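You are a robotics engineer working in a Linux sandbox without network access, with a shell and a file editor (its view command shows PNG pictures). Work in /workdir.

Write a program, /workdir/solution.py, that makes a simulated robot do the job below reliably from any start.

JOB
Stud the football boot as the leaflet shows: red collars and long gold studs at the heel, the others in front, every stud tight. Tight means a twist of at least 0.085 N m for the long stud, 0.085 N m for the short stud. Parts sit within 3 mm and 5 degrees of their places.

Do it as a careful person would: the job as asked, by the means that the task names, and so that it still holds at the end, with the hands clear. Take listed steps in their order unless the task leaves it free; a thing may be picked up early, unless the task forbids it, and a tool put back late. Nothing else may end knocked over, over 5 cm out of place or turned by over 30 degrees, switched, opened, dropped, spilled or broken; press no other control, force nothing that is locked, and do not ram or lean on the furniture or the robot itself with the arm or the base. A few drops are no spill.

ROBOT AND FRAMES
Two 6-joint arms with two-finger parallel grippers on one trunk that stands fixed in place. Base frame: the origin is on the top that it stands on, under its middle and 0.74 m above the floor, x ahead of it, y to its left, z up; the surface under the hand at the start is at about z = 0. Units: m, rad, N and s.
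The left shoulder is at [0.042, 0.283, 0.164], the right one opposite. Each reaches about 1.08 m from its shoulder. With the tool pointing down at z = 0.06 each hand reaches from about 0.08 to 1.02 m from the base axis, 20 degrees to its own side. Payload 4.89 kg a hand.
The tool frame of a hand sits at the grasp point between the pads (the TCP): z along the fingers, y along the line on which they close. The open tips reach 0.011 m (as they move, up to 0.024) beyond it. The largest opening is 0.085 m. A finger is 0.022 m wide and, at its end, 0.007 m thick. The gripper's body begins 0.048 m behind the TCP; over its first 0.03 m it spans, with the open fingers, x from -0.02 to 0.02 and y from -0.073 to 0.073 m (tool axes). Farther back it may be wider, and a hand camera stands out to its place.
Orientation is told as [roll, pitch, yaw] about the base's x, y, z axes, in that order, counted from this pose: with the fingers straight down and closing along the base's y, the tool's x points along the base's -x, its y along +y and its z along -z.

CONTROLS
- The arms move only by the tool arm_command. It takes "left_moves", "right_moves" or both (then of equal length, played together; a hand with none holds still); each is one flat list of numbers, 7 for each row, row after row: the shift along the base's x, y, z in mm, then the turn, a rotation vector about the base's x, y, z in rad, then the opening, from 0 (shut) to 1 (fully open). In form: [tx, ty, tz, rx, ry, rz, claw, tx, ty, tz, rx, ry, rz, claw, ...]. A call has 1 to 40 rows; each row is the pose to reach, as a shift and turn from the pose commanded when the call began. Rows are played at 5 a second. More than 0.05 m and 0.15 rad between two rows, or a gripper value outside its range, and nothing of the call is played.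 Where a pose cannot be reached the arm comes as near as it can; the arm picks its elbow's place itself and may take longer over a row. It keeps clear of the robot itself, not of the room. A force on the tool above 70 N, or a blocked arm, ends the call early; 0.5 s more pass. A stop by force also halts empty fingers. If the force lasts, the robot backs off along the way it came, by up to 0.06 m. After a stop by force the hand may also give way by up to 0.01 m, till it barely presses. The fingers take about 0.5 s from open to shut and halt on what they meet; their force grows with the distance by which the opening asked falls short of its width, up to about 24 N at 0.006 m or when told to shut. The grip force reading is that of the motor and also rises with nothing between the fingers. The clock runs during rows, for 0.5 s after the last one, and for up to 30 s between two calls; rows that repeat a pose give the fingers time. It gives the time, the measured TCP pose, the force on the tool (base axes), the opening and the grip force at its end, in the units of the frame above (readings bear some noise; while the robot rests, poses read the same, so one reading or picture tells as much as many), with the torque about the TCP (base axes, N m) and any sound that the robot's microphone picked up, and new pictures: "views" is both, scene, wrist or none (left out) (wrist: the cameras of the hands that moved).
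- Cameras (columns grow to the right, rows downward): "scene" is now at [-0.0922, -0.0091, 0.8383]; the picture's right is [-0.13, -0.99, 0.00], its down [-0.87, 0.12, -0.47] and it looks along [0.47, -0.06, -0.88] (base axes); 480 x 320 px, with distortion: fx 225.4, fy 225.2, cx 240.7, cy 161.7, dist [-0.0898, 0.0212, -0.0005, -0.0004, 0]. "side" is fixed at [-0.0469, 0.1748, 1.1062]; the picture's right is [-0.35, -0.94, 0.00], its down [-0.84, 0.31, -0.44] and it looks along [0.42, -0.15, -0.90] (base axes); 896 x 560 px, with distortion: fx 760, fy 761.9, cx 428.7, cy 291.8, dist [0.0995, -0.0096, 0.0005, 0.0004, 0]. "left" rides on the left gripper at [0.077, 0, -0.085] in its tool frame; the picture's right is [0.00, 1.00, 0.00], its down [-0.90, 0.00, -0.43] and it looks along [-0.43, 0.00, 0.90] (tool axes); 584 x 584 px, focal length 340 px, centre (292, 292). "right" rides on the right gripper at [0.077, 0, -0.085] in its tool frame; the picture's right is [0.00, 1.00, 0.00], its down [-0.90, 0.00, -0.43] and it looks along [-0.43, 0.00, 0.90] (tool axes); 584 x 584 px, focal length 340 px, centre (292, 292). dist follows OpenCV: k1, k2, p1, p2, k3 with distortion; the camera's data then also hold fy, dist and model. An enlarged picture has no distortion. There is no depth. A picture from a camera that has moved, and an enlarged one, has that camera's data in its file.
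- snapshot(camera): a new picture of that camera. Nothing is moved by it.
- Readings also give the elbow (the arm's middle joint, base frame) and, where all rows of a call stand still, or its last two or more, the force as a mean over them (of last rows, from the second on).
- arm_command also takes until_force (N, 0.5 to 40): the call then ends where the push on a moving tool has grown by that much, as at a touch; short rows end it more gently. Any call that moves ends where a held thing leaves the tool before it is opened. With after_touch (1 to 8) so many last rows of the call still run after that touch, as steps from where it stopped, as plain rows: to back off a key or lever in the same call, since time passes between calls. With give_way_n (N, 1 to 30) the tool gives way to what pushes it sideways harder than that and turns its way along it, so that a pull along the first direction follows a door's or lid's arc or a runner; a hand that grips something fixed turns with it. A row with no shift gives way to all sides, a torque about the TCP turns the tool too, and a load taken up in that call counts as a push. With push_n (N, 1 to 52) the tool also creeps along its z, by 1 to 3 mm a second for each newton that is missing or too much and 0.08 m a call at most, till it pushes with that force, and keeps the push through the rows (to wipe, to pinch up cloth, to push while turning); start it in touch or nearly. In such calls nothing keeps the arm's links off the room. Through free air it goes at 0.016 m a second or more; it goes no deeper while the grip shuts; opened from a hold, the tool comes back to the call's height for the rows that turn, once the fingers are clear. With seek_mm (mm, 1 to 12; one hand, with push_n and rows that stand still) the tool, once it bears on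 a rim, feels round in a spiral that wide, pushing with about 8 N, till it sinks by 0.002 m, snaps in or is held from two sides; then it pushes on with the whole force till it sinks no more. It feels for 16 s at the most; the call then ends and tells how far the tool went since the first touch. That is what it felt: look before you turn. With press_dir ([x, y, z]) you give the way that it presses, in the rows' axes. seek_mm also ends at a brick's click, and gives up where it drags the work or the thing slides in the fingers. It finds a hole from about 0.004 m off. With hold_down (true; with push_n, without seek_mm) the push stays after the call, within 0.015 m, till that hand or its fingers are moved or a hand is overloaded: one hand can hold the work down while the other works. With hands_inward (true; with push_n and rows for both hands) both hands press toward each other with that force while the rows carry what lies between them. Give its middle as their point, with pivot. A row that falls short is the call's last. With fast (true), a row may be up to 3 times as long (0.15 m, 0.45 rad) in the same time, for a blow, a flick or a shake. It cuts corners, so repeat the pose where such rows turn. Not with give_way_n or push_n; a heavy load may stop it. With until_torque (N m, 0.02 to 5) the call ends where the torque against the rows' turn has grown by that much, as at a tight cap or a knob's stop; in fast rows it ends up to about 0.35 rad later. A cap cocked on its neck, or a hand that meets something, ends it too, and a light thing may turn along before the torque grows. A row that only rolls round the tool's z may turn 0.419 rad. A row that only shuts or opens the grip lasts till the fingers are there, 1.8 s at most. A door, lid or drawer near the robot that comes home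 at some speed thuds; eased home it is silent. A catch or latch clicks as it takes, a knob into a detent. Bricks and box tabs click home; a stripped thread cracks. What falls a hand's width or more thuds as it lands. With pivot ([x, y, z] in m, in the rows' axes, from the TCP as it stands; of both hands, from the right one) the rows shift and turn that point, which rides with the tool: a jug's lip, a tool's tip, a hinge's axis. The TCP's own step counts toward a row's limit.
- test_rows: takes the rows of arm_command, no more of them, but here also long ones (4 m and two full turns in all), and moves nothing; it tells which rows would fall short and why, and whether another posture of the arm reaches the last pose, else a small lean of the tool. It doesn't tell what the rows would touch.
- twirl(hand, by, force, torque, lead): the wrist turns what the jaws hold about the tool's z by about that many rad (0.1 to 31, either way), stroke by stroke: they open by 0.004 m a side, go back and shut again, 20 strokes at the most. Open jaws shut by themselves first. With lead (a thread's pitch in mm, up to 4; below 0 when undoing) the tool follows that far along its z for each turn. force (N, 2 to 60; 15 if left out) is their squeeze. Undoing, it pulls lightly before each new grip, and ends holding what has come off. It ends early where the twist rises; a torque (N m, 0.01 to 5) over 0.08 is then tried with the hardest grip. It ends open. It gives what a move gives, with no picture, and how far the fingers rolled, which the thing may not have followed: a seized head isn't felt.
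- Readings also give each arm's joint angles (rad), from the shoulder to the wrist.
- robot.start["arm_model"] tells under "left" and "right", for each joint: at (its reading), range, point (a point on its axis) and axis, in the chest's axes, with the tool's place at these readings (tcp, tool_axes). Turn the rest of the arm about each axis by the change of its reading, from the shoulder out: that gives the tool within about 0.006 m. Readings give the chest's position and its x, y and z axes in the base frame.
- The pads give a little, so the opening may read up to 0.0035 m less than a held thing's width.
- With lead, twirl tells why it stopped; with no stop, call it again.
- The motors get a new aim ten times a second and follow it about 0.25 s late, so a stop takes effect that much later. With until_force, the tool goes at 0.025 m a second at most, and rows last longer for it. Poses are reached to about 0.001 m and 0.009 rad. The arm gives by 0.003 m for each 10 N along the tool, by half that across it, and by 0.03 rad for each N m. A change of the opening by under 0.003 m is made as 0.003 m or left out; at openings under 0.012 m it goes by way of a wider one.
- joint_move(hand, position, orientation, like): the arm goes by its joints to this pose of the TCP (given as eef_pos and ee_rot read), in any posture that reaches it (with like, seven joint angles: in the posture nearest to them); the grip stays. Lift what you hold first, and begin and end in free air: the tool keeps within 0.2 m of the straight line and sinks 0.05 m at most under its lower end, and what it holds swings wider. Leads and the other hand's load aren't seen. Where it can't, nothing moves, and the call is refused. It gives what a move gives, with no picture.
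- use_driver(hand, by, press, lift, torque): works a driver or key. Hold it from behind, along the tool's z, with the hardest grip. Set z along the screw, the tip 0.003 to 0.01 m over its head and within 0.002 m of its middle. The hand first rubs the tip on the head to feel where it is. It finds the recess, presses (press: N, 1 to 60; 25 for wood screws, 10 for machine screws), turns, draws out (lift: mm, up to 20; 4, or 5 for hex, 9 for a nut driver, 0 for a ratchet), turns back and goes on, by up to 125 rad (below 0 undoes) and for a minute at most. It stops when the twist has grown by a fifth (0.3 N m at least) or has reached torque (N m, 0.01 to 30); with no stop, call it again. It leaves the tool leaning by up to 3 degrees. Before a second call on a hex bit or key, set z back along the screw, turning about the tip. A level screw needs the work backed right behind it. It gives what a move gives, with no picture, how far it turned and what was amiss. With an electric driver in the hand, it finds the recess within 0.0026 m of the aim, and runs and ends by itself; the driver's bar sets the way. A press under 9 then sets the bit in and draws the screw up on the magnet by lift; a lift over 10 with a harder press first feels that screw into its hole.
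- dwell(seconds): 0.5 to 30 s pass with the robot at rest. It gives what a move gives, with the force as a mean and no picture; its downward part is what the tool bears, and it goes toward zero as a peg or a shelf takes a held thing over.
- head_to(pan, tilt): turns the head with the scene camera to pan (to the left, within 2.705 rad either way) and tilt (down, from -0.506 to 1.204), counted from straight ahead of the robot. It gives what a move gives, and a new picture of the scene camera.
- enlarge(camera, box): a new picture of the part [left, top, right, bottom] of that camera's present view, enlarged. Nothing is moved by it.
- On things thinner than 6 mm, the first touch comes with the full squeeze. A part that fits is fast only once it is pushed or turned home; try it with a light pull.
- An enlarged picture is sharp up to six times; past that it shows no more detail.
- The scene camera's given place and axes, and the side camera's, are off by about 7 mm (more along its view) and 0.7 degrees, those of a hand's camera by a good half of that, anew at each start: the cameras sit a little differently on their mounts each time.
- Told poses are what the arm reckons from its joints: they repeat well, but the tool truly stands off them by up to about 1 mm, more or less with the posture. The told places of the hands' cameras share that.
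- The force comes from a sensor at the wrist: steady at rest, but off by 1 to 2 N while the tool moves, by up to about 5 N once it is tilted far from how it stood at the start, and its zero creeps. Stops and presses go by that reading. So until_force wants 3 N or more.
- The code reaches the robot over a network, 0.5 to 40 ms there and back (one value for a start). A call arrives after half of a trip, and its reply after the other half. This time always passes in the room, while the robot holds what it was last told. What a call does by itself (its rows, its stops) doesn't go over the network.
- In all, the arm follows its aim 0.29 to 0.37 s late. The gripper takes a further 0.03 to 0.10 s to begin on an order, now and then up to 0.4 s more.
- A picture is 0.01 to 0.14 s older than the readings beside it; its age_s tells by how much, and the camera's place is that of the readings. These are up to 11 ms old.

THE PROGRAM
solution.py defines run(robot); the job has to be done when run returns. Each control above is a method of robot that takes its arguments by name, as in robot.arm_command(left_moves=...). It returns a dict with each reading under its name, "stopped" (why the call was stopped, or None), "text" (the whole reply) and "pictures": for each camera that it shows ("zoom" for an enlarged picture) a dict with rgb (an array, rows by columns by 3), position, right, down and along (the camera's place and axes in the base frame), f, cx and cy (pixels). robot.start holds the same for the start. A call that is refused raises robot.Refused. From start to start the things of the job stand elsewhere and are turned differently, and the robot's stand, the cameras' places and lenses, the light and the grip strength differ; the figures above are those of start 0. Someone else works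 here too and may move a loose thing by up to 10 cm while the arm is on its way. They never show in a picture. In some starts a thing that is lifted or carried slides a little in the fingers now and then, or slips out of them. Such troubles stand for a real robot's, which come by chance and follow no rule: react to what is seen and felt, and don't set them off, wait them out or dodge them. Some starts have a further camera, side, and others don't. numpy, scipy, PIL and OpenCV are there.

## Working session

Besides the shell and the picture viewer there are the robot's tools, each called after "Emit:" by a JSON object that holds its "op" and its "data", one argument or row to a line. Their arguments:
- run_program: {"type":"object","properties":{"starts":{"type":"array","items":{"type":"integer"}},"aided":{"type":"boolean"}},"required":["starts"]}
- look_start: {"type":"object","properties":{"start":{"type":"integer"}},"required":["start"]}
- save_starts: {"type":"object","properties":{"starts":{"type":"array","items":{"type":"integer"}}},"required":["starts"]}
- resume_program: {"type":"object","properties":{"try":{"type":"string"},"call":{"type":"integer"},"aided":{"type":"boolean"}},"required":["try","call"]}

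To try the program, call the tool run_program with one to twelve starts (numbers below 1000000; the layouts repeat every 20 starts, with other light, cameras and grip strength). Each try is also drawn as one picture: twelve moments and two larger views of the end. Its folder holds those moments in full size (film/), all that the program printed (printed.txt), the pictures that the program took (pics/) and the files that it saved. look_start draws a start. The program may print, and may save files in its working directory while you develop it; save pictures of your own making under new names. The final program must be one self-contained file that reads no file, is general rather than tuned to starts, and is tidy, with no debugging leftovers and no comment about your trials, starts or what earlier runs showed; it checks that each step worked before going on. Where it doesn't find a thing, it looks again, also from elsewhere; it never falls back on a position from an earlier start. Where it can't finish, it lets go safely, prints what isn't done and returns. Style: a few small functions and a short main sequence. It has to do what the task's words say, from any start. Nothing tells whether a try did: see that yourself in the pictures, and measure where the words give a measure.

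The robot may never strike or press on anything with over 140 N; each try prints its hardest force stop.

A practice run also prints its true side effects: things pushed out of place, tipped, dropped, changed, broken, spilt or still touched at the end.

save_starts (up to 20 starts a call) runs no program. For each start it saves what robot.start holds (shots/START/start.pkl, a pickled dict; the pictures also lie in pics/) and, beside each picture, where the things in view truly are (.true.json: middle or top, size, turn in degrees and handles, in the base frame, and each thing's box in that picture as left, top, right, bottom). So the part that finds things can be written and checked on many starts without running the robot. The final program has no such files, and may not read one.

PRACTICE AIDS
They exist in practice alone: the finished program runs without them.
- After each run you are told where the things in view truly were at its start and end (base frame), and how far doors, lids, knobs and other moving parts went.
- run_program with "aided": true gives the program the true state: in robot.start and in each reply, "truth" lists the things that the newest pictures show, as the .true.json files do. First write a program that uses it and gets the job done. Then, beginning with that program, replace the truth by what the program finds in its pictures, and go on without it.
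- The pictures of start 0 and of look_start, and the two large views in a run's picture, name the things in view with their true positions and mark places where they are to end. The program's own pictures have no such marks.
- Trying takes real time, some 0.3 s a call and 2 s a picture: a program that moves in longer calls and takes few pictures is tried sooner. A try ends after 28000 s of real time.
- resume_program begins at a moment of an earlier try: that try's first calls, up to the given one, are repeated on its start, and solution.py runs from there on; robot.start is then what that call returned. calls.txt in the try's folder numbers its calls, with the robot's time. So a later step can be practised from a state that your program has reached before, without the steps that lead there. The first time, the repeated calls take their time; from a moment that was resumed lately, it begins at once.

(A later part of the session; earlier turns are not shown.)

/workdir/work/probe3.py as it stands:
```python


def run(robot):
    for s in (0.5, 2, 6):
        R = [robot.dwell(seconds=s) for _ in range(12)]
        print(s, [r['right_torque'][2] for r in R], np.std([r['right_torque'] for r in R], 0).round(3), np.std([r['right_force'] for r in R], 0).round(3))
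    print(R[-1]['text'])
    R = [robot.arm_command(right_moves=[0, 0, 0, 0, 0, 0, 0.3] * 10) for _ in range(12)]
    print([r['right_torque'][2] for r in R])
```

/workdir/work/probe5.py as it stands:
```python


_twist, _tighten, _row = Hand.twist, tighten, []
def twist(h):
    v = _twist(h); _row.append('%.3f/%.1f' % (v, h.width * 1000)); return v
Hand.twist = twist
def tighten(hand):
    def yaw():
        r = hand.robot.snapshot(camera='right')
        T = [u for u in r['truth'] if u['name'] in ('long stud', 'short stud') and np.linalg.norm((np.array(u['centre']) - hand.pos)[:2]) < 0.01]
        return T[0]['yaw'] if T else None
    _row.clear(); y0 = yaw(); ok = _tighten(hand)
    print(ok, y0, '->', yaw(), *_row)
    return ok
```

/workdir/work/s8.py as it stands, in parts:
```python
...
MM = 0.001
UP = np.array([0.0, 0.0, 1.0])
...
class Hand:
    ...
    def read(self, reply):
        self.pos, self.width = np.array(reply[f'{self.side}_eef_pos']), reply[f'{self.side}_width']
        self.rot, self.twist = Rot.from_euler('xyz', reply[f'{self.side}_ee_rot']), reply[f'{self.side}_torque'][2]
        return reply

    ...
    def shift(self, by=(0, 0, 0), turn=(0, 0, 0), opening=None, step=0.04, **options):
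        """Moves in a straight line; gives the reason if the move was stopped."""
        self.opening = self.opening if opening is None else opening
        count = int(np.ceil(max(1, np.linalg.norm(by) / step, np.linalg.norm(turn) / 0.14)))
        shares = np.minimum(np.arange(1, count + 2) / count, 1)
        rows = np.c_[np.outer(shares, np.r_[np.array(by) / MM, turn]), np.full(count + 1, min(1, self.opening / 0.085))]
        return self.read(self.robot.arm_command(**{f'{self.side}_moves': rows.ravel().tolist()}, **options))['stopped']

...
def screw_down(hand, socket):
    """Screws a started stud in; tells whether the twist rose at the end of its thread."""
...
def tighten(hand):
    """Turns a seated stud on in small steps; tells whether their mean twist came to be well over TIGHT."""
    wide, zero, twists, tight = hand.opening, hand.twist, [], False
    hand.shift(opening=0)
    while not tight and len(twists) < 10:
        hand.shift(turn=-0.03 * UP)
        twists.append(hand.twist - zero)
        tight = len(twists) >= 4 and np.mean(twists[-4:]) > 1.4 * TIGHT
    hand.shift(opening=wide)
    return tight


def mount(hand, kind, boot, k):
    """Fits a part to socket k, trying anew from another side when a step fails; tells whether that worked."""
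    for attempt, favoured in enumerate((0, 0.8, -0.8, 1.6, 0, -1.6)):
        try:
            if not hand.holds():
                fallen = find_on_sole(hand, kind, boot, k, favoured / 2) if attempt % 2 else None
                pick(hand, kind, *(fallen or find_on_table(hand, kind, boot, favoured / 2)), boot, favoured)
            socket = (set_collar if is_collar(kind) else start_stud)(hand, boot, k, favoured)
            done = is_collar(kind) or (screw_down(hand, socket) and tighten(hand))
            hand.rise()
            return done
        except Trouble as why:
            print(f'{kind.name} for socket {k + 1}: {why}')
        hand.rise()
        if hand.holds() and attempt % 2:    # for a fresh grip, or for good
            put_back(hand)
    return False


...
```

```bash
cd /workdir && cp work/s8.py solution.py; cat runs/045_start64028/printed.txt
```

```text
['stopped', 'text', 't', 'left_eef_pos', 'left_ee_rot', 'left_force', 'left_mean force', 'left_torque', 'left_width', 'left_finger_force', 'left_joint angles', 'left_elbow', 'right_eef_pos', 'right_ee_rot', 'right_force', 'right_mean force', 'right_torque', 'right_width', 'right_finger_force', 'right_joint angles', 'right_elbow', 'chest position', 'chest axes', 'head pan, tilt', 'fingers rolled', 'strokes', 'pictures', 'arm_model']
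, 0.01]
right_torque: [0.09, -0.03, 0.0]
right_width: 0.022
right_finger_force: 0.0
right_joint angles: [0.958, 0.037, 0.0, 1.927, 1.976, 1.576, 0.279]
right_elbow: [0.0632, -0.4041, 0.5889]
chest position: [0.0001, 0.0001, 0.164]
chest axes: [[1.0, 0.0, 0.0], [0.0, 1.0, 0.0], [0.0, 0.0, 1.0]]
head pan, tilt: [-0.122, 1.091]
fingers rolled: 8.604
strokes: 5
stopped: the twist at the wrist rose to the torque asked for
0 0.0 0.014 0.679 None  | -0.08 0.05 0.014 0.606 None  | -0.08 0.08 0.014 0.527 None  | -0.08 0.09 0.014 0.445 None  | -0.08 0.07 0.014 0.365 None  | -0.08 0.06 0.014 0.288 None  | -0.08 0.08 0.014 0.207 None  | -0.08 0.14 0.014 0.127 None  | -0.08 0.11 0.014 0.049 None  | -0.08 0.12 0.014 -0.03 None  | -0.08 0.19 0.0144 -0.113 None  | -0.08 0.09 0.0148 -0.195 None  | -0.08 0.07 0.0148 -0.272 None  | -0.08 0.07 0.0148 -0.353 None  | -0.08 0.06 0.0151 -0.433 None  | -0.08 0.06 0.0157 -0.513 None  | -0.08 0.07 0.0157 -0.593 None  | -0.08 0.07 0.016 -0.674 None  | -0.08 0.04 0.016 -0.754 None  | -0.08 0.01 0.016 -0.838 None  | -0.08 0.02 0.0157 -0.915 None  | -0.08 -0.05 0.0157 -0.995 None  | -0.08 -0.04 0.0151 -1.075 None  | -0.08 -0.08 0.0148 -1.157 None  | -0.08 -0.05 0.014 -1.239 None  | 0 0.0 0.0259 -1.239 None  | , 0.0], [0.0, 0.0, 1.0]]
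head pan, tilt: [-0.122, 1.091]
fingers rolled: 0.017
strokes: 2
stopped: the twist at the wrist rose to the torque asked for
```

```bash
cd /workdir && cat > solution.py <<'EOF'
import numpy as np
def run(robot):
    r = robot.start
    def truth():
        t = robot.snapshot(camera='right')['truth']
        items = t if isinstance(t, list) else sum(t.values(), [])
        for it in items:
            if 'short' in str(it.get('name')):
                m = it.get('middle')
                if abs(m[0]-0.228)<0.005 and abs(m[1]-0.049)<0.005:
                    return it
    it = truth(); print(it)
    def yaw():
        it = truth()
        return None if it is None else ([v for k,v in it.items() if 'turn' in k], it['middle'][2])
    r = robot.twirl(hand='right', by=2*np.pi, force=15, torque=0.18, lead=0.8)
    print(r['fingers rolled'], r['strokes'], r['right_ee_rot'], r['right_eef_pos'], yaw())
    def mv(rz, c, n=2):
        rows = [[0,0,0,0,0,rz*min(1,(i+1)/max(1,n-1)),c] for i in range(n)]
        return robot.arm_command(right_moves=sum(rows, []))
    for stroke in range(2):
        mv(2.094, 0.27, 16)
        r = mv(0, 0)
        print('grip', r['right_ee_rot'][2], r['right_width'], yaw())
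        for i in range(10):
            o = []
            for j in range(4):
                r = mv(-0.05236, 0); o.append(r['right_torque'][2])
            print(round(np.degrees(r['right_ee_rot'][2])), o, r['right_width'], r['right_force'][2], yaw())
            if r['right_width'] > 0.0155: break
        mv(0, 0.27)
EOF
```

```text
(no output)
```

Emit:
{"op": "resume_program", "data": {
  "try": "042_start64028",
  "call": 420,
  "aided": true
}}

```text
start 64028: the program crashed; ended at 1344 s after 1 calls; force stops 0; side effects: none; picture: runs/046_start64028/film.png
truly, at the start (base frame, m): football boot middle [0.308, 0.009, 0.086], turned 167.0 degrees; red stud collar middle [0.349, 0.283, 0.014], turned -108.0 degrees; red stud collar middle [0.315, 0.185, 0.014], turned 159.0 degrees; yellow stud collar middle [0.303, 0.267, 0.014], turned -91.0 degrees; yellow stud collar middle [0.302, 0.222, 0.014], turned -91.0 degrees; yellow stud collar middle [0.362, 0.221, 0.014], turned -91.0 degrees; yellow stud collar middle [0.361, 0.176, 0.014], turned -91.0 degrees; long stud middle [0.305, -0.268, 0.025], turned -90.0 degrees; long stud middle [0.364, -0.314, 0.025], turned -90.0 degrees; short stud middle [0.305, -0.223, 0.023], turned -90.0 degrees; short stud middle [0.365, -0.224, 0.023], turned -90.0 degrees; short stud middle [0.365, -0.269, 0.023], turned -90.0 degrees; short stud middle [0.304, -0.313, 0.023], turned -90.0 degrees; boot leaflet middle [0.571, 0.339, 0.133], turned -90.0 degrees; stud board middle [0.335, -0.269, 0.01], turned -90.0 degrees; collar board middle [0.332, 0.221, 0.005], turned -91.0 degrees
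truly, at the end (base frame, m): football boot middle [0.306, 0.009, 0.086], turned 167.0 degrees; red stud collar middle [0.406, 0.008, 0.169], turned -109.0 degrees; red stud collar middle [0.397, -0.033, 0.169], turned 158.0 degrees; yellow stud collar middle [0.284, 0.044, 0.169], turned -92.0 degrees; yellow stud collar middle [0.271, -0.012, 0.169], turned -92.0 degrees; yellow stud collar middle [0.219, 0.007, 0.169], turned -92.0 degrees; yellow stud collar middle [0.229, 0.05, 0.17], turned -91.0 degrees; long stud middle [0.397, -0.033, 0.178], turned 83.0 degrees; long stud middle [0.406, 0.008, 0.178], turned 83.0 degrees; short stud middle [0.228, 0.049, 0.177], turned -151.0 degrees; short stud middle [0.283, 0.044, 0.176], turned 83.0 degrees; short stud middle [0.218, 0.007, 0.176], turned 83.0 degrees; short stud middle [0.27, -0.012, 0.176], turned 84.0 degrees; collar board middle [0.332, 0.221, 0.005], turned -91.0 degrees; stud board middle [0.335, -0.269, 0.01], turned -90.0 degrees
Traceback (most recent call last):
  File "solution.py", line 12, in run
    it = truth(); print(it)
  File "solution.py", line 10, in truth
    if abs(m[0]-0.228)<0.005 and abs(m[1]-0.049)<0.005:
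           ~^^^
TypeError: 'NoneType' object is not subscriptable
```

```bash
cd /workdir && cp solution.py work/probe2.py; cp work/s8.py solution.py; cat runs/046_start64028/printed.txt | cut -c1-400
```

```text
Traceback (most recent call last):
  File "solution.py", line 12, in run
    it = truth(); print(it)
  File "solution.py", line 10, in truth
    if abs(m[0]-0.228)<0.005 and abs(m[1]-0.049)<0.005:
           ~^^^
TypeError: 'NoneType' object is not subscriptable
```

```bash
cd /workdir && python3 -c "
import json,glob
f=sorted(glob.glob('shots/*/pics/*right*.true.json'))[0]
print(open(f).read()[:900])"; grep -n "truth" work/inj3.py | head
```

```text
{"time_s": 0.0, "things": [{"name": "football boot", "centre": [0.306, -0.011, 0.086], "size": [0.275, 0.11, 0.171], "yaw": -74.0, "tilt": 0, "foot_top_z": [0.0, 0.171], "box": [387, 0, 584, 72]}, {"name": "red stud collar", "centre": [0.31, 0.272, 0.014], "size": [0.021, 0.02, 0.009], "yaw": -91.0, "tilt": 0, "foot_top_z": [0.009, 0.018]}, {"name": "red stud collar", "centre": [0.249, 0.183, 0.014], "size": [0.021, 0.02, 0.009], "yaw": -91.0, "tilt": 0, "foot_top_z": [0.009, 0.018]}, {"name": "yellow stud collar", "centre": [0.25, 0.273, 0.014], "size": [0.021, 0.02, 0.009], "yaw": -91.0, "tilt": 0, "foot_top_z": [0.009, 0.018]}, {"name": "yellow stud collar", "centre": [0.25, 0.228, 0.014], "size": [0.021, 0.02, 0.009], "yaw": -91.0, "tilt": 0, "foot_top_z": [0.009, 0.018]}, {"name": "yellow stud collar", "centre": [0.31, 0.227, 0.014], "size": [0.021, 0.02, 0.009], "yaw": -91.0, "tilt
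6:def _truth(hand, names):
8:    return sorted(([u for u in r['truth'] if u['name'].endswith(names)]), key=lambda u: np.linalg.norm((np.array(u['centre']) - hand.pos)[:2]))
17:    ok = _tighten(hand); print('   tight', ok, _truth(hand, 'stud')[0]); return ok
23:        before = [t for c in ('scene', hand.side) for t in hand.robot.snapshot(camera=c)['truth']]
33:        T = _truth(hand, ('collar' if is_collar(hand.grip.kind) else 'stud'))
34:        T = [t for c in ('scene', hand.side) for t in hand.robot.snapshot(camera=c)['truth'] if t['name'] == key[0] and (t['tilt'] > 5 or not any(np.linalg.norm(np.array(t['centre']) - u['centre']) < 0.004 for u in before))]
```

```bash
cd /workdir && python3 - <<'EOF'
s=open('work/probe2.py').read()
s=s.replace("m = it.get('middle')","m = it['centre']").replace("([v for k,v in it.items() if 'turn' in k], it['middle'][2])","(it['yaw'], it['centre'][2], it['tilt'])")
open('work/probe2.py','w').write(s); open('solution.py','w').write(s)
EOF
```

```text
(no output)
```

Emit:
{"op": "resume_program", "data": {
  "try": "042_start64028",
  "call": 420,
  "aided": true
}}

```text
start 64028: the program ran to its end; ended at 1433 s after 71 calls; force stops 0; side effects: none; picture: runs/047_start64028/film.png
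truly, at the start (base frame, m): football boot middle [0.308, 0.009, 0.086], turned 167.0 degrees; red stud collar middle [0.349, 0.283, 0.014], turned -108.0 degrees; red stud collar middle [0.315, 0.185, 0.014], turned 159.0 degrees; yellow stud collar middle [0.303, 0.267, 0.014], turned -91.0 degrees; yellow stud collar middle [0.302, 0.222, 0.014], turned -91.0 degrees; yellow stud collar middle [0.362, 0.221, 0.014], turned -91.0 degrees; yellow stud collar middle [0.361, 0.176, 0.014], turned -91.0 degrees; long stud middle [0.305, -0.268, 0.025], turned -90.0 degrees; long stud middle [0.364, -0.314, 0.025], turned -90.0 degrees; short stud middle [0.305, -0.223, 0.023], turned -90.0 degrees; short stud middle [0.365, -0.224, 0.023], turned -90.0 degrees; short stud middle [0.365, -0.269, 0.023], turned -90.0 degrees; short stud middle [0.304, -0.313, 0.023], turned -90.0 degrees; boot leaflet middle [0.571, 0.339, 0.133], turned -90.0 degrees; stud board middle [0.335, -0.269, 0.01], turned -90.0 degrees; collar board middle [0.332, 0.221, 0.005], turned -91.0 degrees
truly, at the end (base frame, m): football boot middle [0.306, 0.009, 0.086], turned 167.0 degrees; red stud collar middle [0.406, 0.008, 0.169], turned -109.0 degrees; red stud collar middle [0.397, -0.033, 0.169], turned 158.0 degrees; yellow stud collar middle [0.284, 0.044, 0.169], turned -92.0 degrees; yellow stud collar middle [0.27, -0.012, 0.169], turned -92.0 degrees; yellow stud collar middle [0.219, 0.006, 0.169], turned -92.0 degrees; yellow stud collar middle [0.228, 0.049, 0.169], turned -93.0 degrees; long stud middle [0.397, -0.033, 0.178], turned 83.0 degrees; long stud middle [0.406, 0.008, 0.178], turned 84.0 degrees; short stud middle [0.228, 0.049, 0.176], turned 82.0 degrees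; short stud middle [0.218, 0.006, 0.176], turned 83.0 degrees; short stud middle [0.27, -0.013, 0.176], turned 84.0 degrees; collar board middle [0.332, 0.221, 0.005], turned -91.0 degrees; stud board middle [0.335, -0.269, 0.01], turned -90.0 degrees
{'name': 'short stud', 'centre': [0.228, 0.049, 0.177], 'size': [0.014, 0.016, 0.021], 'yaw': -151.0, 'tilt': 0, 'foot_top_z': [0.167, 0.188]}
6.283 3 [-0.004, -0.007, -1.07] [0.228, 0.0494, 0.1991] (-151.0, 0.177, 0)
grip 1.026 0.014 (-151.0, 0.177, 0)
47 [-0.01, 0.0, 0.01, 0.01] 0.014 0.0 (-163.0, 0.177, 0)
35 [0.0, 0.01, 0.0, 0.01] 0.014 0.1 (-175.0, 0.177, 0)
23 [0.0, 0.01, 0.02, 0.0] 0.014 0.0 (173.0, 0.177, 0)
11 [0.01, 0.0, 0.0, 0.0] 0.014 -0.1 (161.0, 0.177, 0)
-1 [0.01, 0.02, 0.01, -0.01] 0.014 -0.1 (149.0, 0.177, 0)
-13 [0.01, -0.01, 0.0, 0.01] 0.014 -0.4 (137.0, 0.177, 0)
-25 [0.01, 0.0, -0.01, 0.02] 0.014 -0.2 (125.0, 0.176, 0)
-37 [0.01, 0.02, 0.03, 0.01] 0.014 0.0 (113.0, 0.176, 0)
-49 [0.03, 0.05, 0.02, 0.0] 0.014 -0.3 (102.0, 0.176, 0)
-61 [0.05, 0.05, 0.13, 0.14] 0.014 -0.4 (92.0, 0.176, 0)
grip 1.026 0.014 (91.0, 0.176, 0)
47 [0.19, 0.2, 0.19, 0.15] 0.0148 0.3 (83.0, 0.176, 0)
35 [0.14, 0.18, 0.12, 0.1] 0.0157 0.3 (82.0, 0.176, 0)
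```

```bash
cd /workdir && cp work/s8.py solution.py; cat runs/047_start64028/printed.txt | cut -c1-400
```

```text
{'name': 'short stud', 'centre': [0.228, 0.049, 0.177], 'size': [0.014, 0.016, 0.021], 'yaw': -151.0, 'tilt': 0, 'foot_top_z': [0.167, 0.188]}
6.283 3 [-0.004, -0.007, -1.07] [0.228, 0.0494, 0.1991] (-151.0, 0.177, 0)
grip 1.026 0.014 (-151.0, 0.177, 0)
47 [-0.01, 0.0, 0.01, 0.01] 0.014 0.0 (-163.0, 0.177, 0)
35 [0.0, 0.01, 0.0, 0.01] 0.014 0.1 (-175.0, 0.177, 0)
23 [0.0, 0.01, 0.02, 0.0] 0.014 0.0 (173.0, 0.177, 0)
11 [0.01, 0.0, 0.0, 0.0] 0.014 -0.1 (161.0, 0.177, 0)
-1 [0.01, 0.02, 0.01, -0.01] 0.014 -0.1 (149.0, 0.177, 0)
-13 [0.01, -0.01, 0.0, 0.01] 0.014 -0.4 (137.0, 0.177, 0)
-25 [0.01, 0.0, -0.01, 0.02] 0.014 -0.2 (125.0, 0.176, 0)
-37 [0.01, 0.02, 0.03, 0.01] 0.014 0.0 (113.0, 0.176, 0)
-49 [0.03, 0.05, 0.02, 0.0] 0.014 -0.3 (102.0, 0.176, 0)
-61 [0.05, 0.05, 0.13, 0.14] 0.014 -0.4 (92.0, 0.176, 0)
grip 1.026 0.014 (91.0, 0.176, 0)
47 [0.19, 0.2, 0.19, 0.15] 0.0148 0.3 (83.0, 0.176, 0)
35 [0.14, 0.18, 0.12, 0.1] 0.0157 0.3 (82.0, 0.176, 0)
```

```bash
cd /workdir && cat > solution.py <<'EOF'
import numpy as np
def run(robot):
    def truth():
        for it in robot.snapshot(camera='right')['truth']:
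            m = it['centre']
            if 'short' in it['name'] and abs(m[0]-0.228)<0.005 and abs(m[1]-0.049)<0.005:
                return it['yaw'], m[2], [k for k in it if k not in ('name','centre','size','yaw','tilt','foot_top_z','box')]
    def mv(rz, c, n=2):
        rows = [[0,0,0,0,0,rz*min(1,(i+1)/max(1,n-1)),c] for i in range(n)]
        return robot.arm_command(right_moves=sum(rows, []))
    def tail(r): return r['text'].split('head pan')[1][24:].replace('\n', '; ')
    for tq in (0.05, 0.08, 0.12, 0.18, 0.22, 0.26, 0.32, 0.4, 0.5):
        r = robot.twirl(hand='right', by=4*np.pi if tq < 0.06 else 2.0, force=15, torque=tq, lead=0.8)
        print(tq, r['t'], tail(r), r['right_ee_rot'][2], truth())
        if tq > 0.2:
            mv(0, 0)
            print('    ', [mv(-0.03, 0)['right_torque'][2] for i in range(4)], truth())
            mv(0, 0.26)
EOF
```

```text
(no output)
```

Emit:
{"op": "resume_program", "data": {
  "try": "042_start64028",
  "call": 420,
  "aided": true
}}

```text
start 64028: the program ran to its end; ended at 1531 s after 53 calls; force stops 0; side effects: none; picture: runs/048_start64028/film.png
truly, at the start (base frame, m): football boot middle [0.308, 0.009, 0.086], turned 167.0 degrees; red stud collar middle [0.349, 0.283, 0.014], turned -108.0 degrees; red stud collar middle [0.315, 0.185, 0.014], turned 159.0 degrees; yellow stud collar middle [0.303, 0.267, 0.014], turned -91.0 degrees; yellow stud collar middle [0.302, 0.222, 0.014], turned -91.0 degrees; yellow stud collar middle [0.362, 0.221, 0.014], turned -91.0 degrees; yellow stud collar middle [0.361, 0.176, 0.014], turned -91.0 degrees; long stud middle [0.305, -0.268, 0.025], turned -90.0 degrees; long stud middle [0.364, -0.314, 0.025], turned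 -90.0 degrees; short stud middle [0.305, -0.223, 0.023], turned -90.0 degrees; short stud middle [0.365, -0.224, 0.023], turned -90.0 degrees; short stud middle [0.365, -0.269, 0.023], turned -90.0 degrees; short stud middle [0.304, -0.313, 0.023], turned -90.0 degrees; boot leaflet middle [0.571, 0.339, 0.133], turned -90.0 degrees; stud board middle [0.335, -0.269, 0.01], turned -90.0 degrees; collar board middle [0.332, 0.221, 0.005], turned -91.0 degrees
truly, at the end (base frame, m): football boot middle [0.305, 0.009, 0.086], turned 168.0 degrees; red stud collar middle [0.406, 0.009, 0.169], turned -109.0 degrees; red stud collar middle [0.397, -0.033, 0.169], turned 158.0 degrees; yellow stud collar middle [0.283, 0.044, 0.169], turned -91.0 degrees; yellow stud collar middle [0.27, -0.013, 0.169], turned -91.0 degrees; yellow stud collar middle [0.218, 0.006, 0.169], turned -92.0 degrees; yellow stud collar middle [0.227, 0.049, 0.169], turned -92.0 degrees; long stud middle [0.396, -0.033, 0.178], turned 83.0 degrees; long stud middle [0.405, 0.008, 0.178], turned 84.0 degrees; short stud middle [0.227, 0.049, 0.176], turned 74.0 degrees; short stud middle [0.282, 0.044, 0.176], turned 84.0 degrees; short stud middle [0.217, 0.006, 0.176], turned 83.0 degrees; collar board middle [0.332, 0.221, 0.005], turned -91.0 degrees; stud board middle [0.335, -0.269, 0.01], turned -90.0 degrees
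0.05 1386.1 fingers rolled: 7.837; strokes: 5; stopped: the twist at the wrist rose to the torque asked for 1.466 (114.0, 0.176, [])
0.08 1397.4 fingers rolled: 0.017; strokes: 2; stopped: the twist at the wrist rose to the torque asked for 1.33 (106.0, 0.176, [])
0.12 1408.7 fingers rolled: 0.017; strokes: 2; stopped: the twist at the wrist rose to the torque asked for 1.187 (97.0, 0.176, [])
0.18 1420.1 fingers rolled: 0.017; strokes: 2; stopped: the twist at the wrist rose to the torque asked for 1.0 (87.0, 0.176, [])
0.22 1431.1 fingers rolled: 0.017; strokes: 2; stopped: the twist at the wrist rose to the torque asked for 0.883 (84.0, 0.176, [])
     [0.14, 0.17, 0.17, 0.15] (82.0, 0.176, [])
0.26 1445.7 fingers rolled: 2.007; strokes: 2 -1.239 (81.0, 0.176, [])
     [0.18, 0.15, 0.19, 0.17] (79.0, 0.176, [])
0.32 1472.5 fingers rolled: 2.007; strokes: 2 -1.234 (76.0, 0.176, [])
     [-0.02, 0.05, 0.12, 0.2] (75.0, 0.176, [])
0.4 1498.5 fingers rolled: 2.007; strokes: 2 -1.243 (75.0, 0.176, [])
     [-0.03, 0.03, 0.12, 0.22] (75.0, 0.176, [])
0.5 1524.2 fingers rolled: 2.007; strokes: 2 -1.255 (75.0, 0.176, [])
     [-0.03, 0.05, 0.11, 0.14] (74.0, 0.176, [])
```

```bash
cd /workdir && cp solution.py work/probe3.py; cp work/s8.py solution.py
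```

```text
(no output)
```

```bash
cd /workdir && cat > solution.py <<'EOF'
import numpy as np
def run(robot):
    def truth():
        for it in robot.snapshot(camera='right')['truth']:
            m = it['centre']
            if 'short' in it['name'] and abs(m[0]-0.228)<0.005 and abs(m[1]-0.049)<0.005:
                return it['yaw'], m[2]
    def mv(rz, c, n=2):
        rows = [[0,0,0,0,0,rz*min(1,(i+1)/max(1,n-1)),c] for i in range(n)]
        return robot.arm_command(right_moves=sum(rows, []))
    def tail(r): return r['text'].split('head pan')[1][24:].replace('\n', '; ')
    r = robot.twirl(hand='right', by=4*np.pi, force=15, torque=0.08, lead=0.8)
    print(r['t'], tail(r), r['right_ee_rot'][2], truth())
    r = mv(0, 0); mv(0, 0.26)
    for k in range(7):
        r = robot.twirl(hand='right', by=(2.0, 1.0, 4.0)[k % 3], force=60, torque=1.0)
        print(r['t'], tail(r), r['right_ee_rot'][2], truth(), [k for k in r if 'sound' in k])
    mv(0, 0)
    print('    ', [mv(-0.03, 0)['right_torque'][2] for i in range(14)], truth())
    mv(0, 0.26)
EOF
```

```text
(no output)
```

Emit:
{"op": "resume_program", "data": {
  "try": "042_start64028",
  "call": 420,
  "aided": true
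}}

```text
start 64028: the program ran to its end; ended at 1504 s after 35 calls; force stops 0; side effects: none; picture: runs/049_start64028/film.png
truly, at the start (base frame, m): football boot middle [0.308, 0.009, 0.086], turned 167.0 degrees; red stud collar middle [0.349, 0.283, 0.014], turned -108.0 degrees; red stud collar middle [0.315, 0.185, 0.014], turned 159.0 degrees; yellow stud collar middle [0.303, 0.267, 0.014], turned -91.0 degrees; yellow stud collar middle [0.302, 0.222, 0.014], turned -91.0 degrees; yellow stud collar middle [0.362, 0.221, 0.014], turned -91.0 degrees; yellow stud collar middle [0.361, 0.176, 0.014], turned -91.0 degrees; long stud middle [0.305, -0.268, 0.025], turned -90.0 degrees; long stud middle [0.364, -0.314, 0.025], turned -90.0 degrees; short stud middle [0.305, -0.223, 0.023], turned -90.0 degrees; short stud middle [0.365, -0.224, 0.023], turned -90.0 degrees; short stud middle [0.365, -0.269, 0.023], turned -90.0 degrees; short stud middle [0.304, -0.313, 0.023], turned -90.0 degrees; boot leaflet middle [0.571, 0.339, 0.133], turned -90.0 degrees; stud board middle [0.335, -0.269, 0.01], turned -90.0 degrees; collar board middle [0.332, 0.221, 0.005], turned -91.0 degrees
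truly, at the end (base frame, m): football boot middle [0.305, 0.009, 0.086], turned 168.0 degrees; red stud collar middle [0.406, 0.008, 0.169], turned -109.0 degrees; red stud collar middle [0.397, -0.033, 0.169], turned 158.0 degrees; yellow stud collar middle [0.283, 0.044, 0.169], turned -91.0 degrees; yellow stud collar middle [0.27, -0.013, 0.169], turned -91.0 degrees; yellow stud collar middle [0.218, 0.006, 0.169], turned -92.0 degrees; yellow stud collar middle [0.228, 0.049, 0.169], turned -92.0 degrees; long stud middle [0.397, -0.033, 0.178], turned 83.0 degrees; long stud middle [0.406, 0.008, 0.178], turned 84.0 degrees; short stud middle [0.227, 0.049, 0.176], turned 66.0 degrees; short stud middle [0.282, 0.044, 0.176], turned 84.0 degrees; short stud middle [0.218, 0.006, 0.176], turned 83.0 degrees; collar board middle [0.332, 0.221, 0.005], turned -91.0 degrees; stud board middle [0.335, -0.269, 0.01], turned -90.0 degrees
1386.2 fingers rolled: 7.837; strokes: 5; stopped: the twist at the wrist rose to the torque asked for 1.321 (105.0, 0.176)
1396.4 fingers rolled: 2.007; strokes: 2 -0.677 (83.0, 0.176) []
1402.8 fingers rolled: 0.995; strokes: 1 -1.681 (83.0, 0.176) []
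1430.1 fingers rolled: 3.997; strokes: 3 0.613 (69.0, 0.176) []
1437.6 fingers rolled: 2.007; strokes: 2 -1.381 (68.0, 0.176) []
1451.4 fingers rolled: 0.995; strokes: 1 -1.599 (68.0, 0.176) []
1479.3 fingers rolled: 3.997; strokes: 3 0.719 (67.0, 0.176) []
1487.2 fingers rolled: 2.007; strokes: 2 -1.29 (67.0, 0.176) []
     [-0.11, -0.13, -0.1, 0.0, 0.04, 0.14, 0.17, 0.21, 0.17, 0.21, 0.2, 0.16, 0.16, 0.16] (66.0, 0.176)
```

```bash
cd /workdir && cp solution.py work/probe4.py; cp work/s8.py solution.py
```

```text
(no output)
```

```bash
cd /workdir && cat > solution.py <<'EOF'
import numpy as np
def run(robot):
    def truth():
        o = []
        for it in robot.snapshot(camera='right')['truth']:
            m = it['centre']
            if abs(m[0]-0.228)<0.005 and abs(m[1]-0.049)<0.005:
                o.append((it['yaw'], m[2], it['tilt']))
        return o
    def mv(rz, c, n=2, dz=0):
        rows = [[0,0,dz,0,0,rz*min(1,(i+1)/max(1,n-1)),c] for i in range(n)]
        return robot.arm_command(right_moves=sum(rows, []))
    print(truth())
    mv(0, 0.26, dz=1.0)
    mv(0, 0)
    for sign, count in ((1, 6), (-1, 12)):
        for i in range(count):
            o = [mv(sign*0.05236, 0) for j in range(4)]
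            print([r['right_torque'][2] for r in o], o[-1]['right_width'], o[-1]['right_force'][2], truth())
            if o[-1]['right_width'] > 0.0153: break
    mv(0, 0.26)
EOF
```

```text
(no output)
```

Emit:
{"op": "resume_program", "data": {
  "try": "042_start64028",
  "call": 421,
  "aided": true
}}

```text
start 64028: the program ran to its end; ended at 1416 s after 34 calls; force stops 0; side effects: none; picture: runs/050_start64028/film.png
truly, at the start (base frame, m): football boot middle [0.308, 0.009, 0.086], turned 167.0 degrees; red stud collar middle [0.349, 0.283, 0.014], turned -108.0 degrees; red stud collar middle [0.315, 0.185, 0.014], turned 159.0 degrees; yellow stud collar middle [0.303, 0.267, 0.014], turned -91.0 degrees; yellow stud collar middle [0.302, 0.222, 0.014], turned -91.0 degrees; yellow stud collar middle [0.362, 0.221, 0.014], turned -91.0 degrees; yellow stud collar middle [0.361, 0.176, 0.014], turned -91.0 degrees; long stud middle [0.305, -0.268, 0.025], turned -90.0 degrees; long stud middle [0.364, -0.314, 0.025], turned -90.0 degrees; short stud middle [0.305, -0.223, 0.023], turned -90.0 degrees; short stud middle [0.365, -0.224, 0.023], turned -90.0 degrees; short stud middle [0.365, -0.269, 0.023], turned -90.0 degrees; short stud middle [0.304, -0.313, 0.023], turned -90.0 degrees; boot leaflet middle [0.571, 0.339, 0.133], turned -90.0 degrees; stud board middle [0.335, -0.269, 0.01], turned -90.0 degrees; collar board middle [0.332, 0.221, 0.005], turned -91.0 degrees
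truly, at the end (base frame, m): football boot middle [0.306, 0.009, 0.086], turned 167.0 degrees; red stud collar middle [0.406, 0.008, 0.169], turned -109.0 degrees; red stud collar middle [0.397, -0.033, 0.169], turned 158.0 degrees; yellow stud collar middle [0.283, 0.044, 0.169], turned -92.0 degrees; yellow stud collar middle [0.27, -0.012, 0.169], turned -92.0 degrees; yellow stud collar middle [0.219, 0.006, 0.169], turned -92.0 degrees; yellow stud collar middle [0.228, 0.049, 0.169], turned -91.0 degrees; long stud middle [0.397, -0.033, 0.178], turned 83.0 degrees; long stud middle [0.406, 0.008, 0.178], turned 84.0 degrees; short stud middle [0.228, 0.049, 0.176], turned 70.0 degrees; short stud middle [0.283, 0.044, 0.176], turned 84.0 degrees; short stud middle [0.218, 0.006, 0.176], turned 83.0 degrees; short stud middle [0.27, -0.013, 0.176], turned 84.0 degrees; collar board middle [0.332, 0.221, 0.005], turned -91.0 degrees; stud board middle [0.335, -0.269, 0.01], turned -90.0 degrees
[(-91.0, 0.169, 0), (69.0, 0.176, 0)]
[-0.18, -0.21, -0.18, -0.13] 0.0151 -0.3 [(-91.0, 0.169, 0), (70.0, 0.176, 0)]
[-0.1, -0.12, -0.15, -0.06] 0.0157 -0.1 [(-91.0, 0.169, 0), (72.0, 0.176, 0)]
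[-0.04, -0.03, -0.06, -0.06] 0.0148 -0.1 [(-91.0, 0.169, 0), (72.0, 0.176, 0)]
[-0.1, -0.1, 0.02, 0.16] 0.014 -0.1 [(-91.0, 0.169, 0), (72.0, 0.176, 0)]
[0.22, 0.18, 0.19, 0.14] 0.0151 0.2 [(-91.0, 0.169, 0), (71.0, 0.176, 0)]
[0.2, 0.13, 0.08, 0.08] 0.016 0.1 [(-91.0, 0.169, 0), (70.0, 0.176, 0)]
```

```bash
cd /workdir && cp solution.py work/probe5.py; cp work/s8.py solution.py
```

```text
(no output)
```

```bash
cd /workdir && cat > solution.py <<'EOF'
import numpy as np
def run(robot):
    def truth():
        o = []
        for it in robot.snapshot(camera='right')['truth']:
            m = it['centre']
            if abs(m[0]-0.228)<0.005 and abs(m[1]-0.049)<0.005:
                o.append((it['yaw'], m[2], it['tilt']))
        return o
    def mv(rz, c, n=2, dz=0):
        rows = [[0,0,dz,0,0,rz*min(1,(i+1)/max(1,n-1)),c] for i in range(n)]
        return robot.arm_command(right_moves=sum(rows, []))
    print(truth())
    back = 0
    for dz in (1.5, 1.0, -1.0, -0.5, -0.5, -0.5):
        r = mv(back, 0.26, dz=dz)
        mv(0, 0)
        o = [mv(-0.03, 0) for j in range(4)]
        print(r['right_eef_pos'][2], [r['right_torque'][2] for r in o], o[-1]['right_width'], o[-1]['right_force'][2], truth())
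        mv(0, 0.26); back = 0.12
EOF
```

```text
(no output)
```

Emit:
{"op": "resume_program", "data": {
  "try": "042_start64028",
  "call": 433,
  "aided": true
}}

```text
start 64028: the program ran to its end; ended at 1445 s after 49 calls; force stops 0; side effects: none; picture: runs/051_start64028/film.png
truly, at the start (base frame, m): football boot middle [0.308, 0.009, 0.086], turned 167.0 degrees; red stud collar middle [0.349, 0.283, 0.014], turned -108.0 degrees; red stud collar middle [0.315, 0.185, 0.014], turned 159.0 degrees; yellow stud collar middle [0.303, 0.267, 0.014], turned -91.0 degrees; yellow stud collar middle [0.302, 0.222, 0.014], turned -91.0 degrees; yellow stud collar middle [0.362, 0.221, 0.014], turned -91.0 degrees; yellow stud collar middle [0.361, 0.176, 0.014], turned -91.0 degrees; long stud middle [0.305, -0.268, 0.025], turned -90.0 degrees; long stud middle [0.364, -0.314, 0.025], turned -90.0 degrees; short stud middle [0.305, -0.223, 0.023], turned -90.0 degrees; short stud middle [0.365, -0.224, 0.023], turned -90.0 degrees; short stud middle [0.365, -0.269, 0.023], turned -90.0 degrees; short stud middle [0.304, -0.313, 0.023], turned -90.0 degrees; boot leaflet middle [0.571, 0.339, 0.133], turned -90.0 degrees; stud board middle [0.335, -0.269, 0.01], turned -90.0 degrees; collar board middle [0.332, 0.221, 0.005], turned -91.0 degrees
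truly, at the end (base frame, m): football boot middle [0.306, 0.009, 0.086], turned 167.0 degrees; red stud collar middle [0.406, 0.008, 0.169], turned -109.0 degrees; red stud collar middle [0.397, -0.033, 0.169], turned 158.0 degrees; yellow stud collar middle [0.283, 0.044, 0.169], turned -92.0 degrees; yellow stud collar middle [0.27, -0.012, 0.169], turned -92.0 degrees; yellow stud collar middle [0.219, 0.006, 0.169], turned -92.0 degrees; yellow stud collar middle [0.228, 0.049, 0.169], turned -93.0 degrees; long stud middle [0.397, -0.033, 0.178], turned 83.0 degrees; long stud middle [0.406, 0.008, 0.178], turned 84.0 degrees; short stud middle [0.228, 0.049, 0.176], turned 51.0 degrees; short stud middle [0.283, 0.044, 0.176], turned 84.0 degrees; short stud middle [0.218, 0.006, 0.176], turned 83.0 degrees; short stud middle [0.27, -0.013, 0.176], turned 84.0 degrees; collar board middle [0.332, 0.221, 0.005], turned -91.0 degrees; stud board middle [0.335, -0.269, 0.01], turned -90.0 degrees
[(-92.0, 0.169, 0), (54.0, 0.176, 0)]
0.2002 [0.19, 0.27, 0.19, 0.21] 0.0148 -0.3 [(-93.0, 0.169, 0), (53.0, 0.176, 0)]
0.2011 [0.21, 0.2, 0.22, 0.19] 0.0148 -0.6 [(-93.0, 0.169, 0), (53.0, 0.176, 0)]
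0.1999 [0.14, 0.2, 0.26, 0.19] 0.0148 0.4 [(-93.0, 0.169, 0), (52.0, 0.176, 0)]
0.1989 [0.13, 0.18, 0.23, 0.21] 0.0148 -0.1 [(-93.0, 0.169, 0), (52.0, 0.176, 0)]
0.1993 [0.14, 0.2, 0.19, 0.2] 0.0144 -0.1 [(-93.0, 0.169, 0), (51.0, 0.176, 0)]
0.1981 [0.09, 0.17, 0.2, 0.18] 0.0144 0.3 [(-93.0, 0.169, 0), (51.0, 0.176, 0)]
```

```bash
cd /workdir && cp solution.py work/probe6.py; cp work/s8.py solution.py
```

```text
(no output)
```

```bash
cd /workdir && cp work/s8.py work/s9.py && python3 - <<'EOF'
p='work/s9.py'
s=open(p).read()
a='''    wide, zero, twists, tight = hand.opening, hand.twist, [], False
    hand.shift(opening=0)
'''
b='''    hand.shift(MM * UP)     # keeps the fingers' ends off the collar
    wide, zero, twists, tight = hand.opening, hand.twist, [], False
    hand.shift(opening=0)
'''
assert a in s; s=s.replace(a,b)
a='''(screw_down(hand, socket) and tighten(hand))'''
b='''(screw_down(hand, socket) and any(tighten(hand) for _ in range(3)))'''
assert a in s; s=s.replace(a,b)
open(p,'w').write(s)
open('solution.py','w').write(s+'''

def run(robot):
    hand = Hand(robot, 'right'); hand.opening = 0.024
    old = hand.read
    def read(r):
        old(r); print(hand.pos[2], hand.width, hand.twist, end=' | '); return r
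    hand.read = read
    for _ in range(3):
        print(tighten(hand))
''')
EOF
awk 'length>120' work/s9.py
```

```text
(no output)
```

Emit:
{"op": "resume_program", "data": {
  "try": "042_start64028",
  "call": 421
}}

```text
start 64028: the program ran to its end; ended at 1410 s after 22 calls; force stops 0; side effects: none; picture: runs/052_start64028/film.png
truly, at the start (base frame, m): football boot middle [0.308, 0.009, 0.086], turned 167.0 degrees; red stud collar middle [0.349, 0.283, 0.014], turned -108.0 degrees; red stud collar middle [0.315, 0.185, 0.014], turned 159.0 degrees; yellow stud collar middle [0.303, 0.267, 0.014], turned -91.0 degrees; yellow stud collar middle [0.302, 0.222, 0.014], turned -91.0 degrees; yellow stud collar middle [0.362, 0.221, 0.014], turned -91.0 degrees; yellow stud collar middle [0.361, 0.176, 0.014], turned -91.0 degrees; long stud middle [0.305, -0.268, 0.025], turned -90.0 degrees; long stud middle [0.364, -0.314, 0.025], turned -90.0 degrees; short stud middle [0.305, -0.223, 0.023], turned -90.0 degrees; short stud middle [0.365, -0.224, 0.023], turned -90.0 degrees; short stud middle [0.365, -0.269, 0.023], turned -90.0 degrees; short stud middle [0.304, -0.313, 0.023], turned -90.0 degrees; boot leaflet middle [0.571, 0.339, 0.133], turned -90.0 degrees; stud board middle [0.335, -0.269, 0.01], turned -90.0 degrees; collar board middle [0.332, 0.221, 0.005], turned -91.0 degrees
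truly, at the end (base frame, m): football boot middle [0.306, 0.009, 0.086], turned 167.0 degrees; red stud collar middle [0.406, 0.008, 0.169], turned -109.0 degrees; red stud collar middle [0.397, -0.033, 0.169], turned 158.0 degrees; yellow stud collar middle [0.283, 0.044, 0.169], turned -92.0 degrees; yellow stud collar middle [0.27, -0.012, 0.169], turned -92.0 degrees; yellow stud collar middle [0.219, 0.006, 0.169], turned -92.0 degrees; yellow stud collar middle [0.228, 0.049, 0.169], turned -92.0 degrees; long stud middle [0.397, -0.033, 0.178], turned 83.0 degrees; long stud middle [0.406, 0.008, 0.178], turned 84.0 degrees; short stud middle [0.228, 0.049, 0.176], turned 67.0 degrees; short stud middle [0.283, 0.044, 0.176], turned 84.0 degrees; short stud middle [0.218, 0.006, 0.176], turned 83.0 degrees; short stud middle [0.27, -0.013, 0.176], turned 84.0 degrees; collar board middle [0.332, 0.221, 0.005], turned -91.0 degrees; stud board middle [0.335, -0.269, 0.01], turned -90.0 degrees
0.1993 0.0248 0.0 | 0.1994 0.014 0.02 | 0.1994 0.014 0.12 | 0.1994 0.014 0.15 | 0.1994 0.0144 0.19 | 0.1994 0.0144 0.21 | 0.1993 0.0239 0.0 | True
0.2002 0.0239 -0.01 | 0.2003 0.0144 0.07 | 0.2003 0.0148 0.19 | 0.2003 0.0148 0.19 | 0.2003 0.0151 0.17 | 0.2003 0.0151 0.16 | 0.2002 0.0239 -0.01 | True
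0.2014 0.0239 0.0 | 0.2014 0.0151 0.05 | 0.2014 0.0151 0.13 | 0.2014 0.0151 0.13 | 0.2014 0.0157 0.15 | 0.2014 0.0157 0.13 | 0.2014 0.0245 0.0 | True
```

```bash
cd /workdir && cp work/s9.py solution.py
```

```text
(no output)
```

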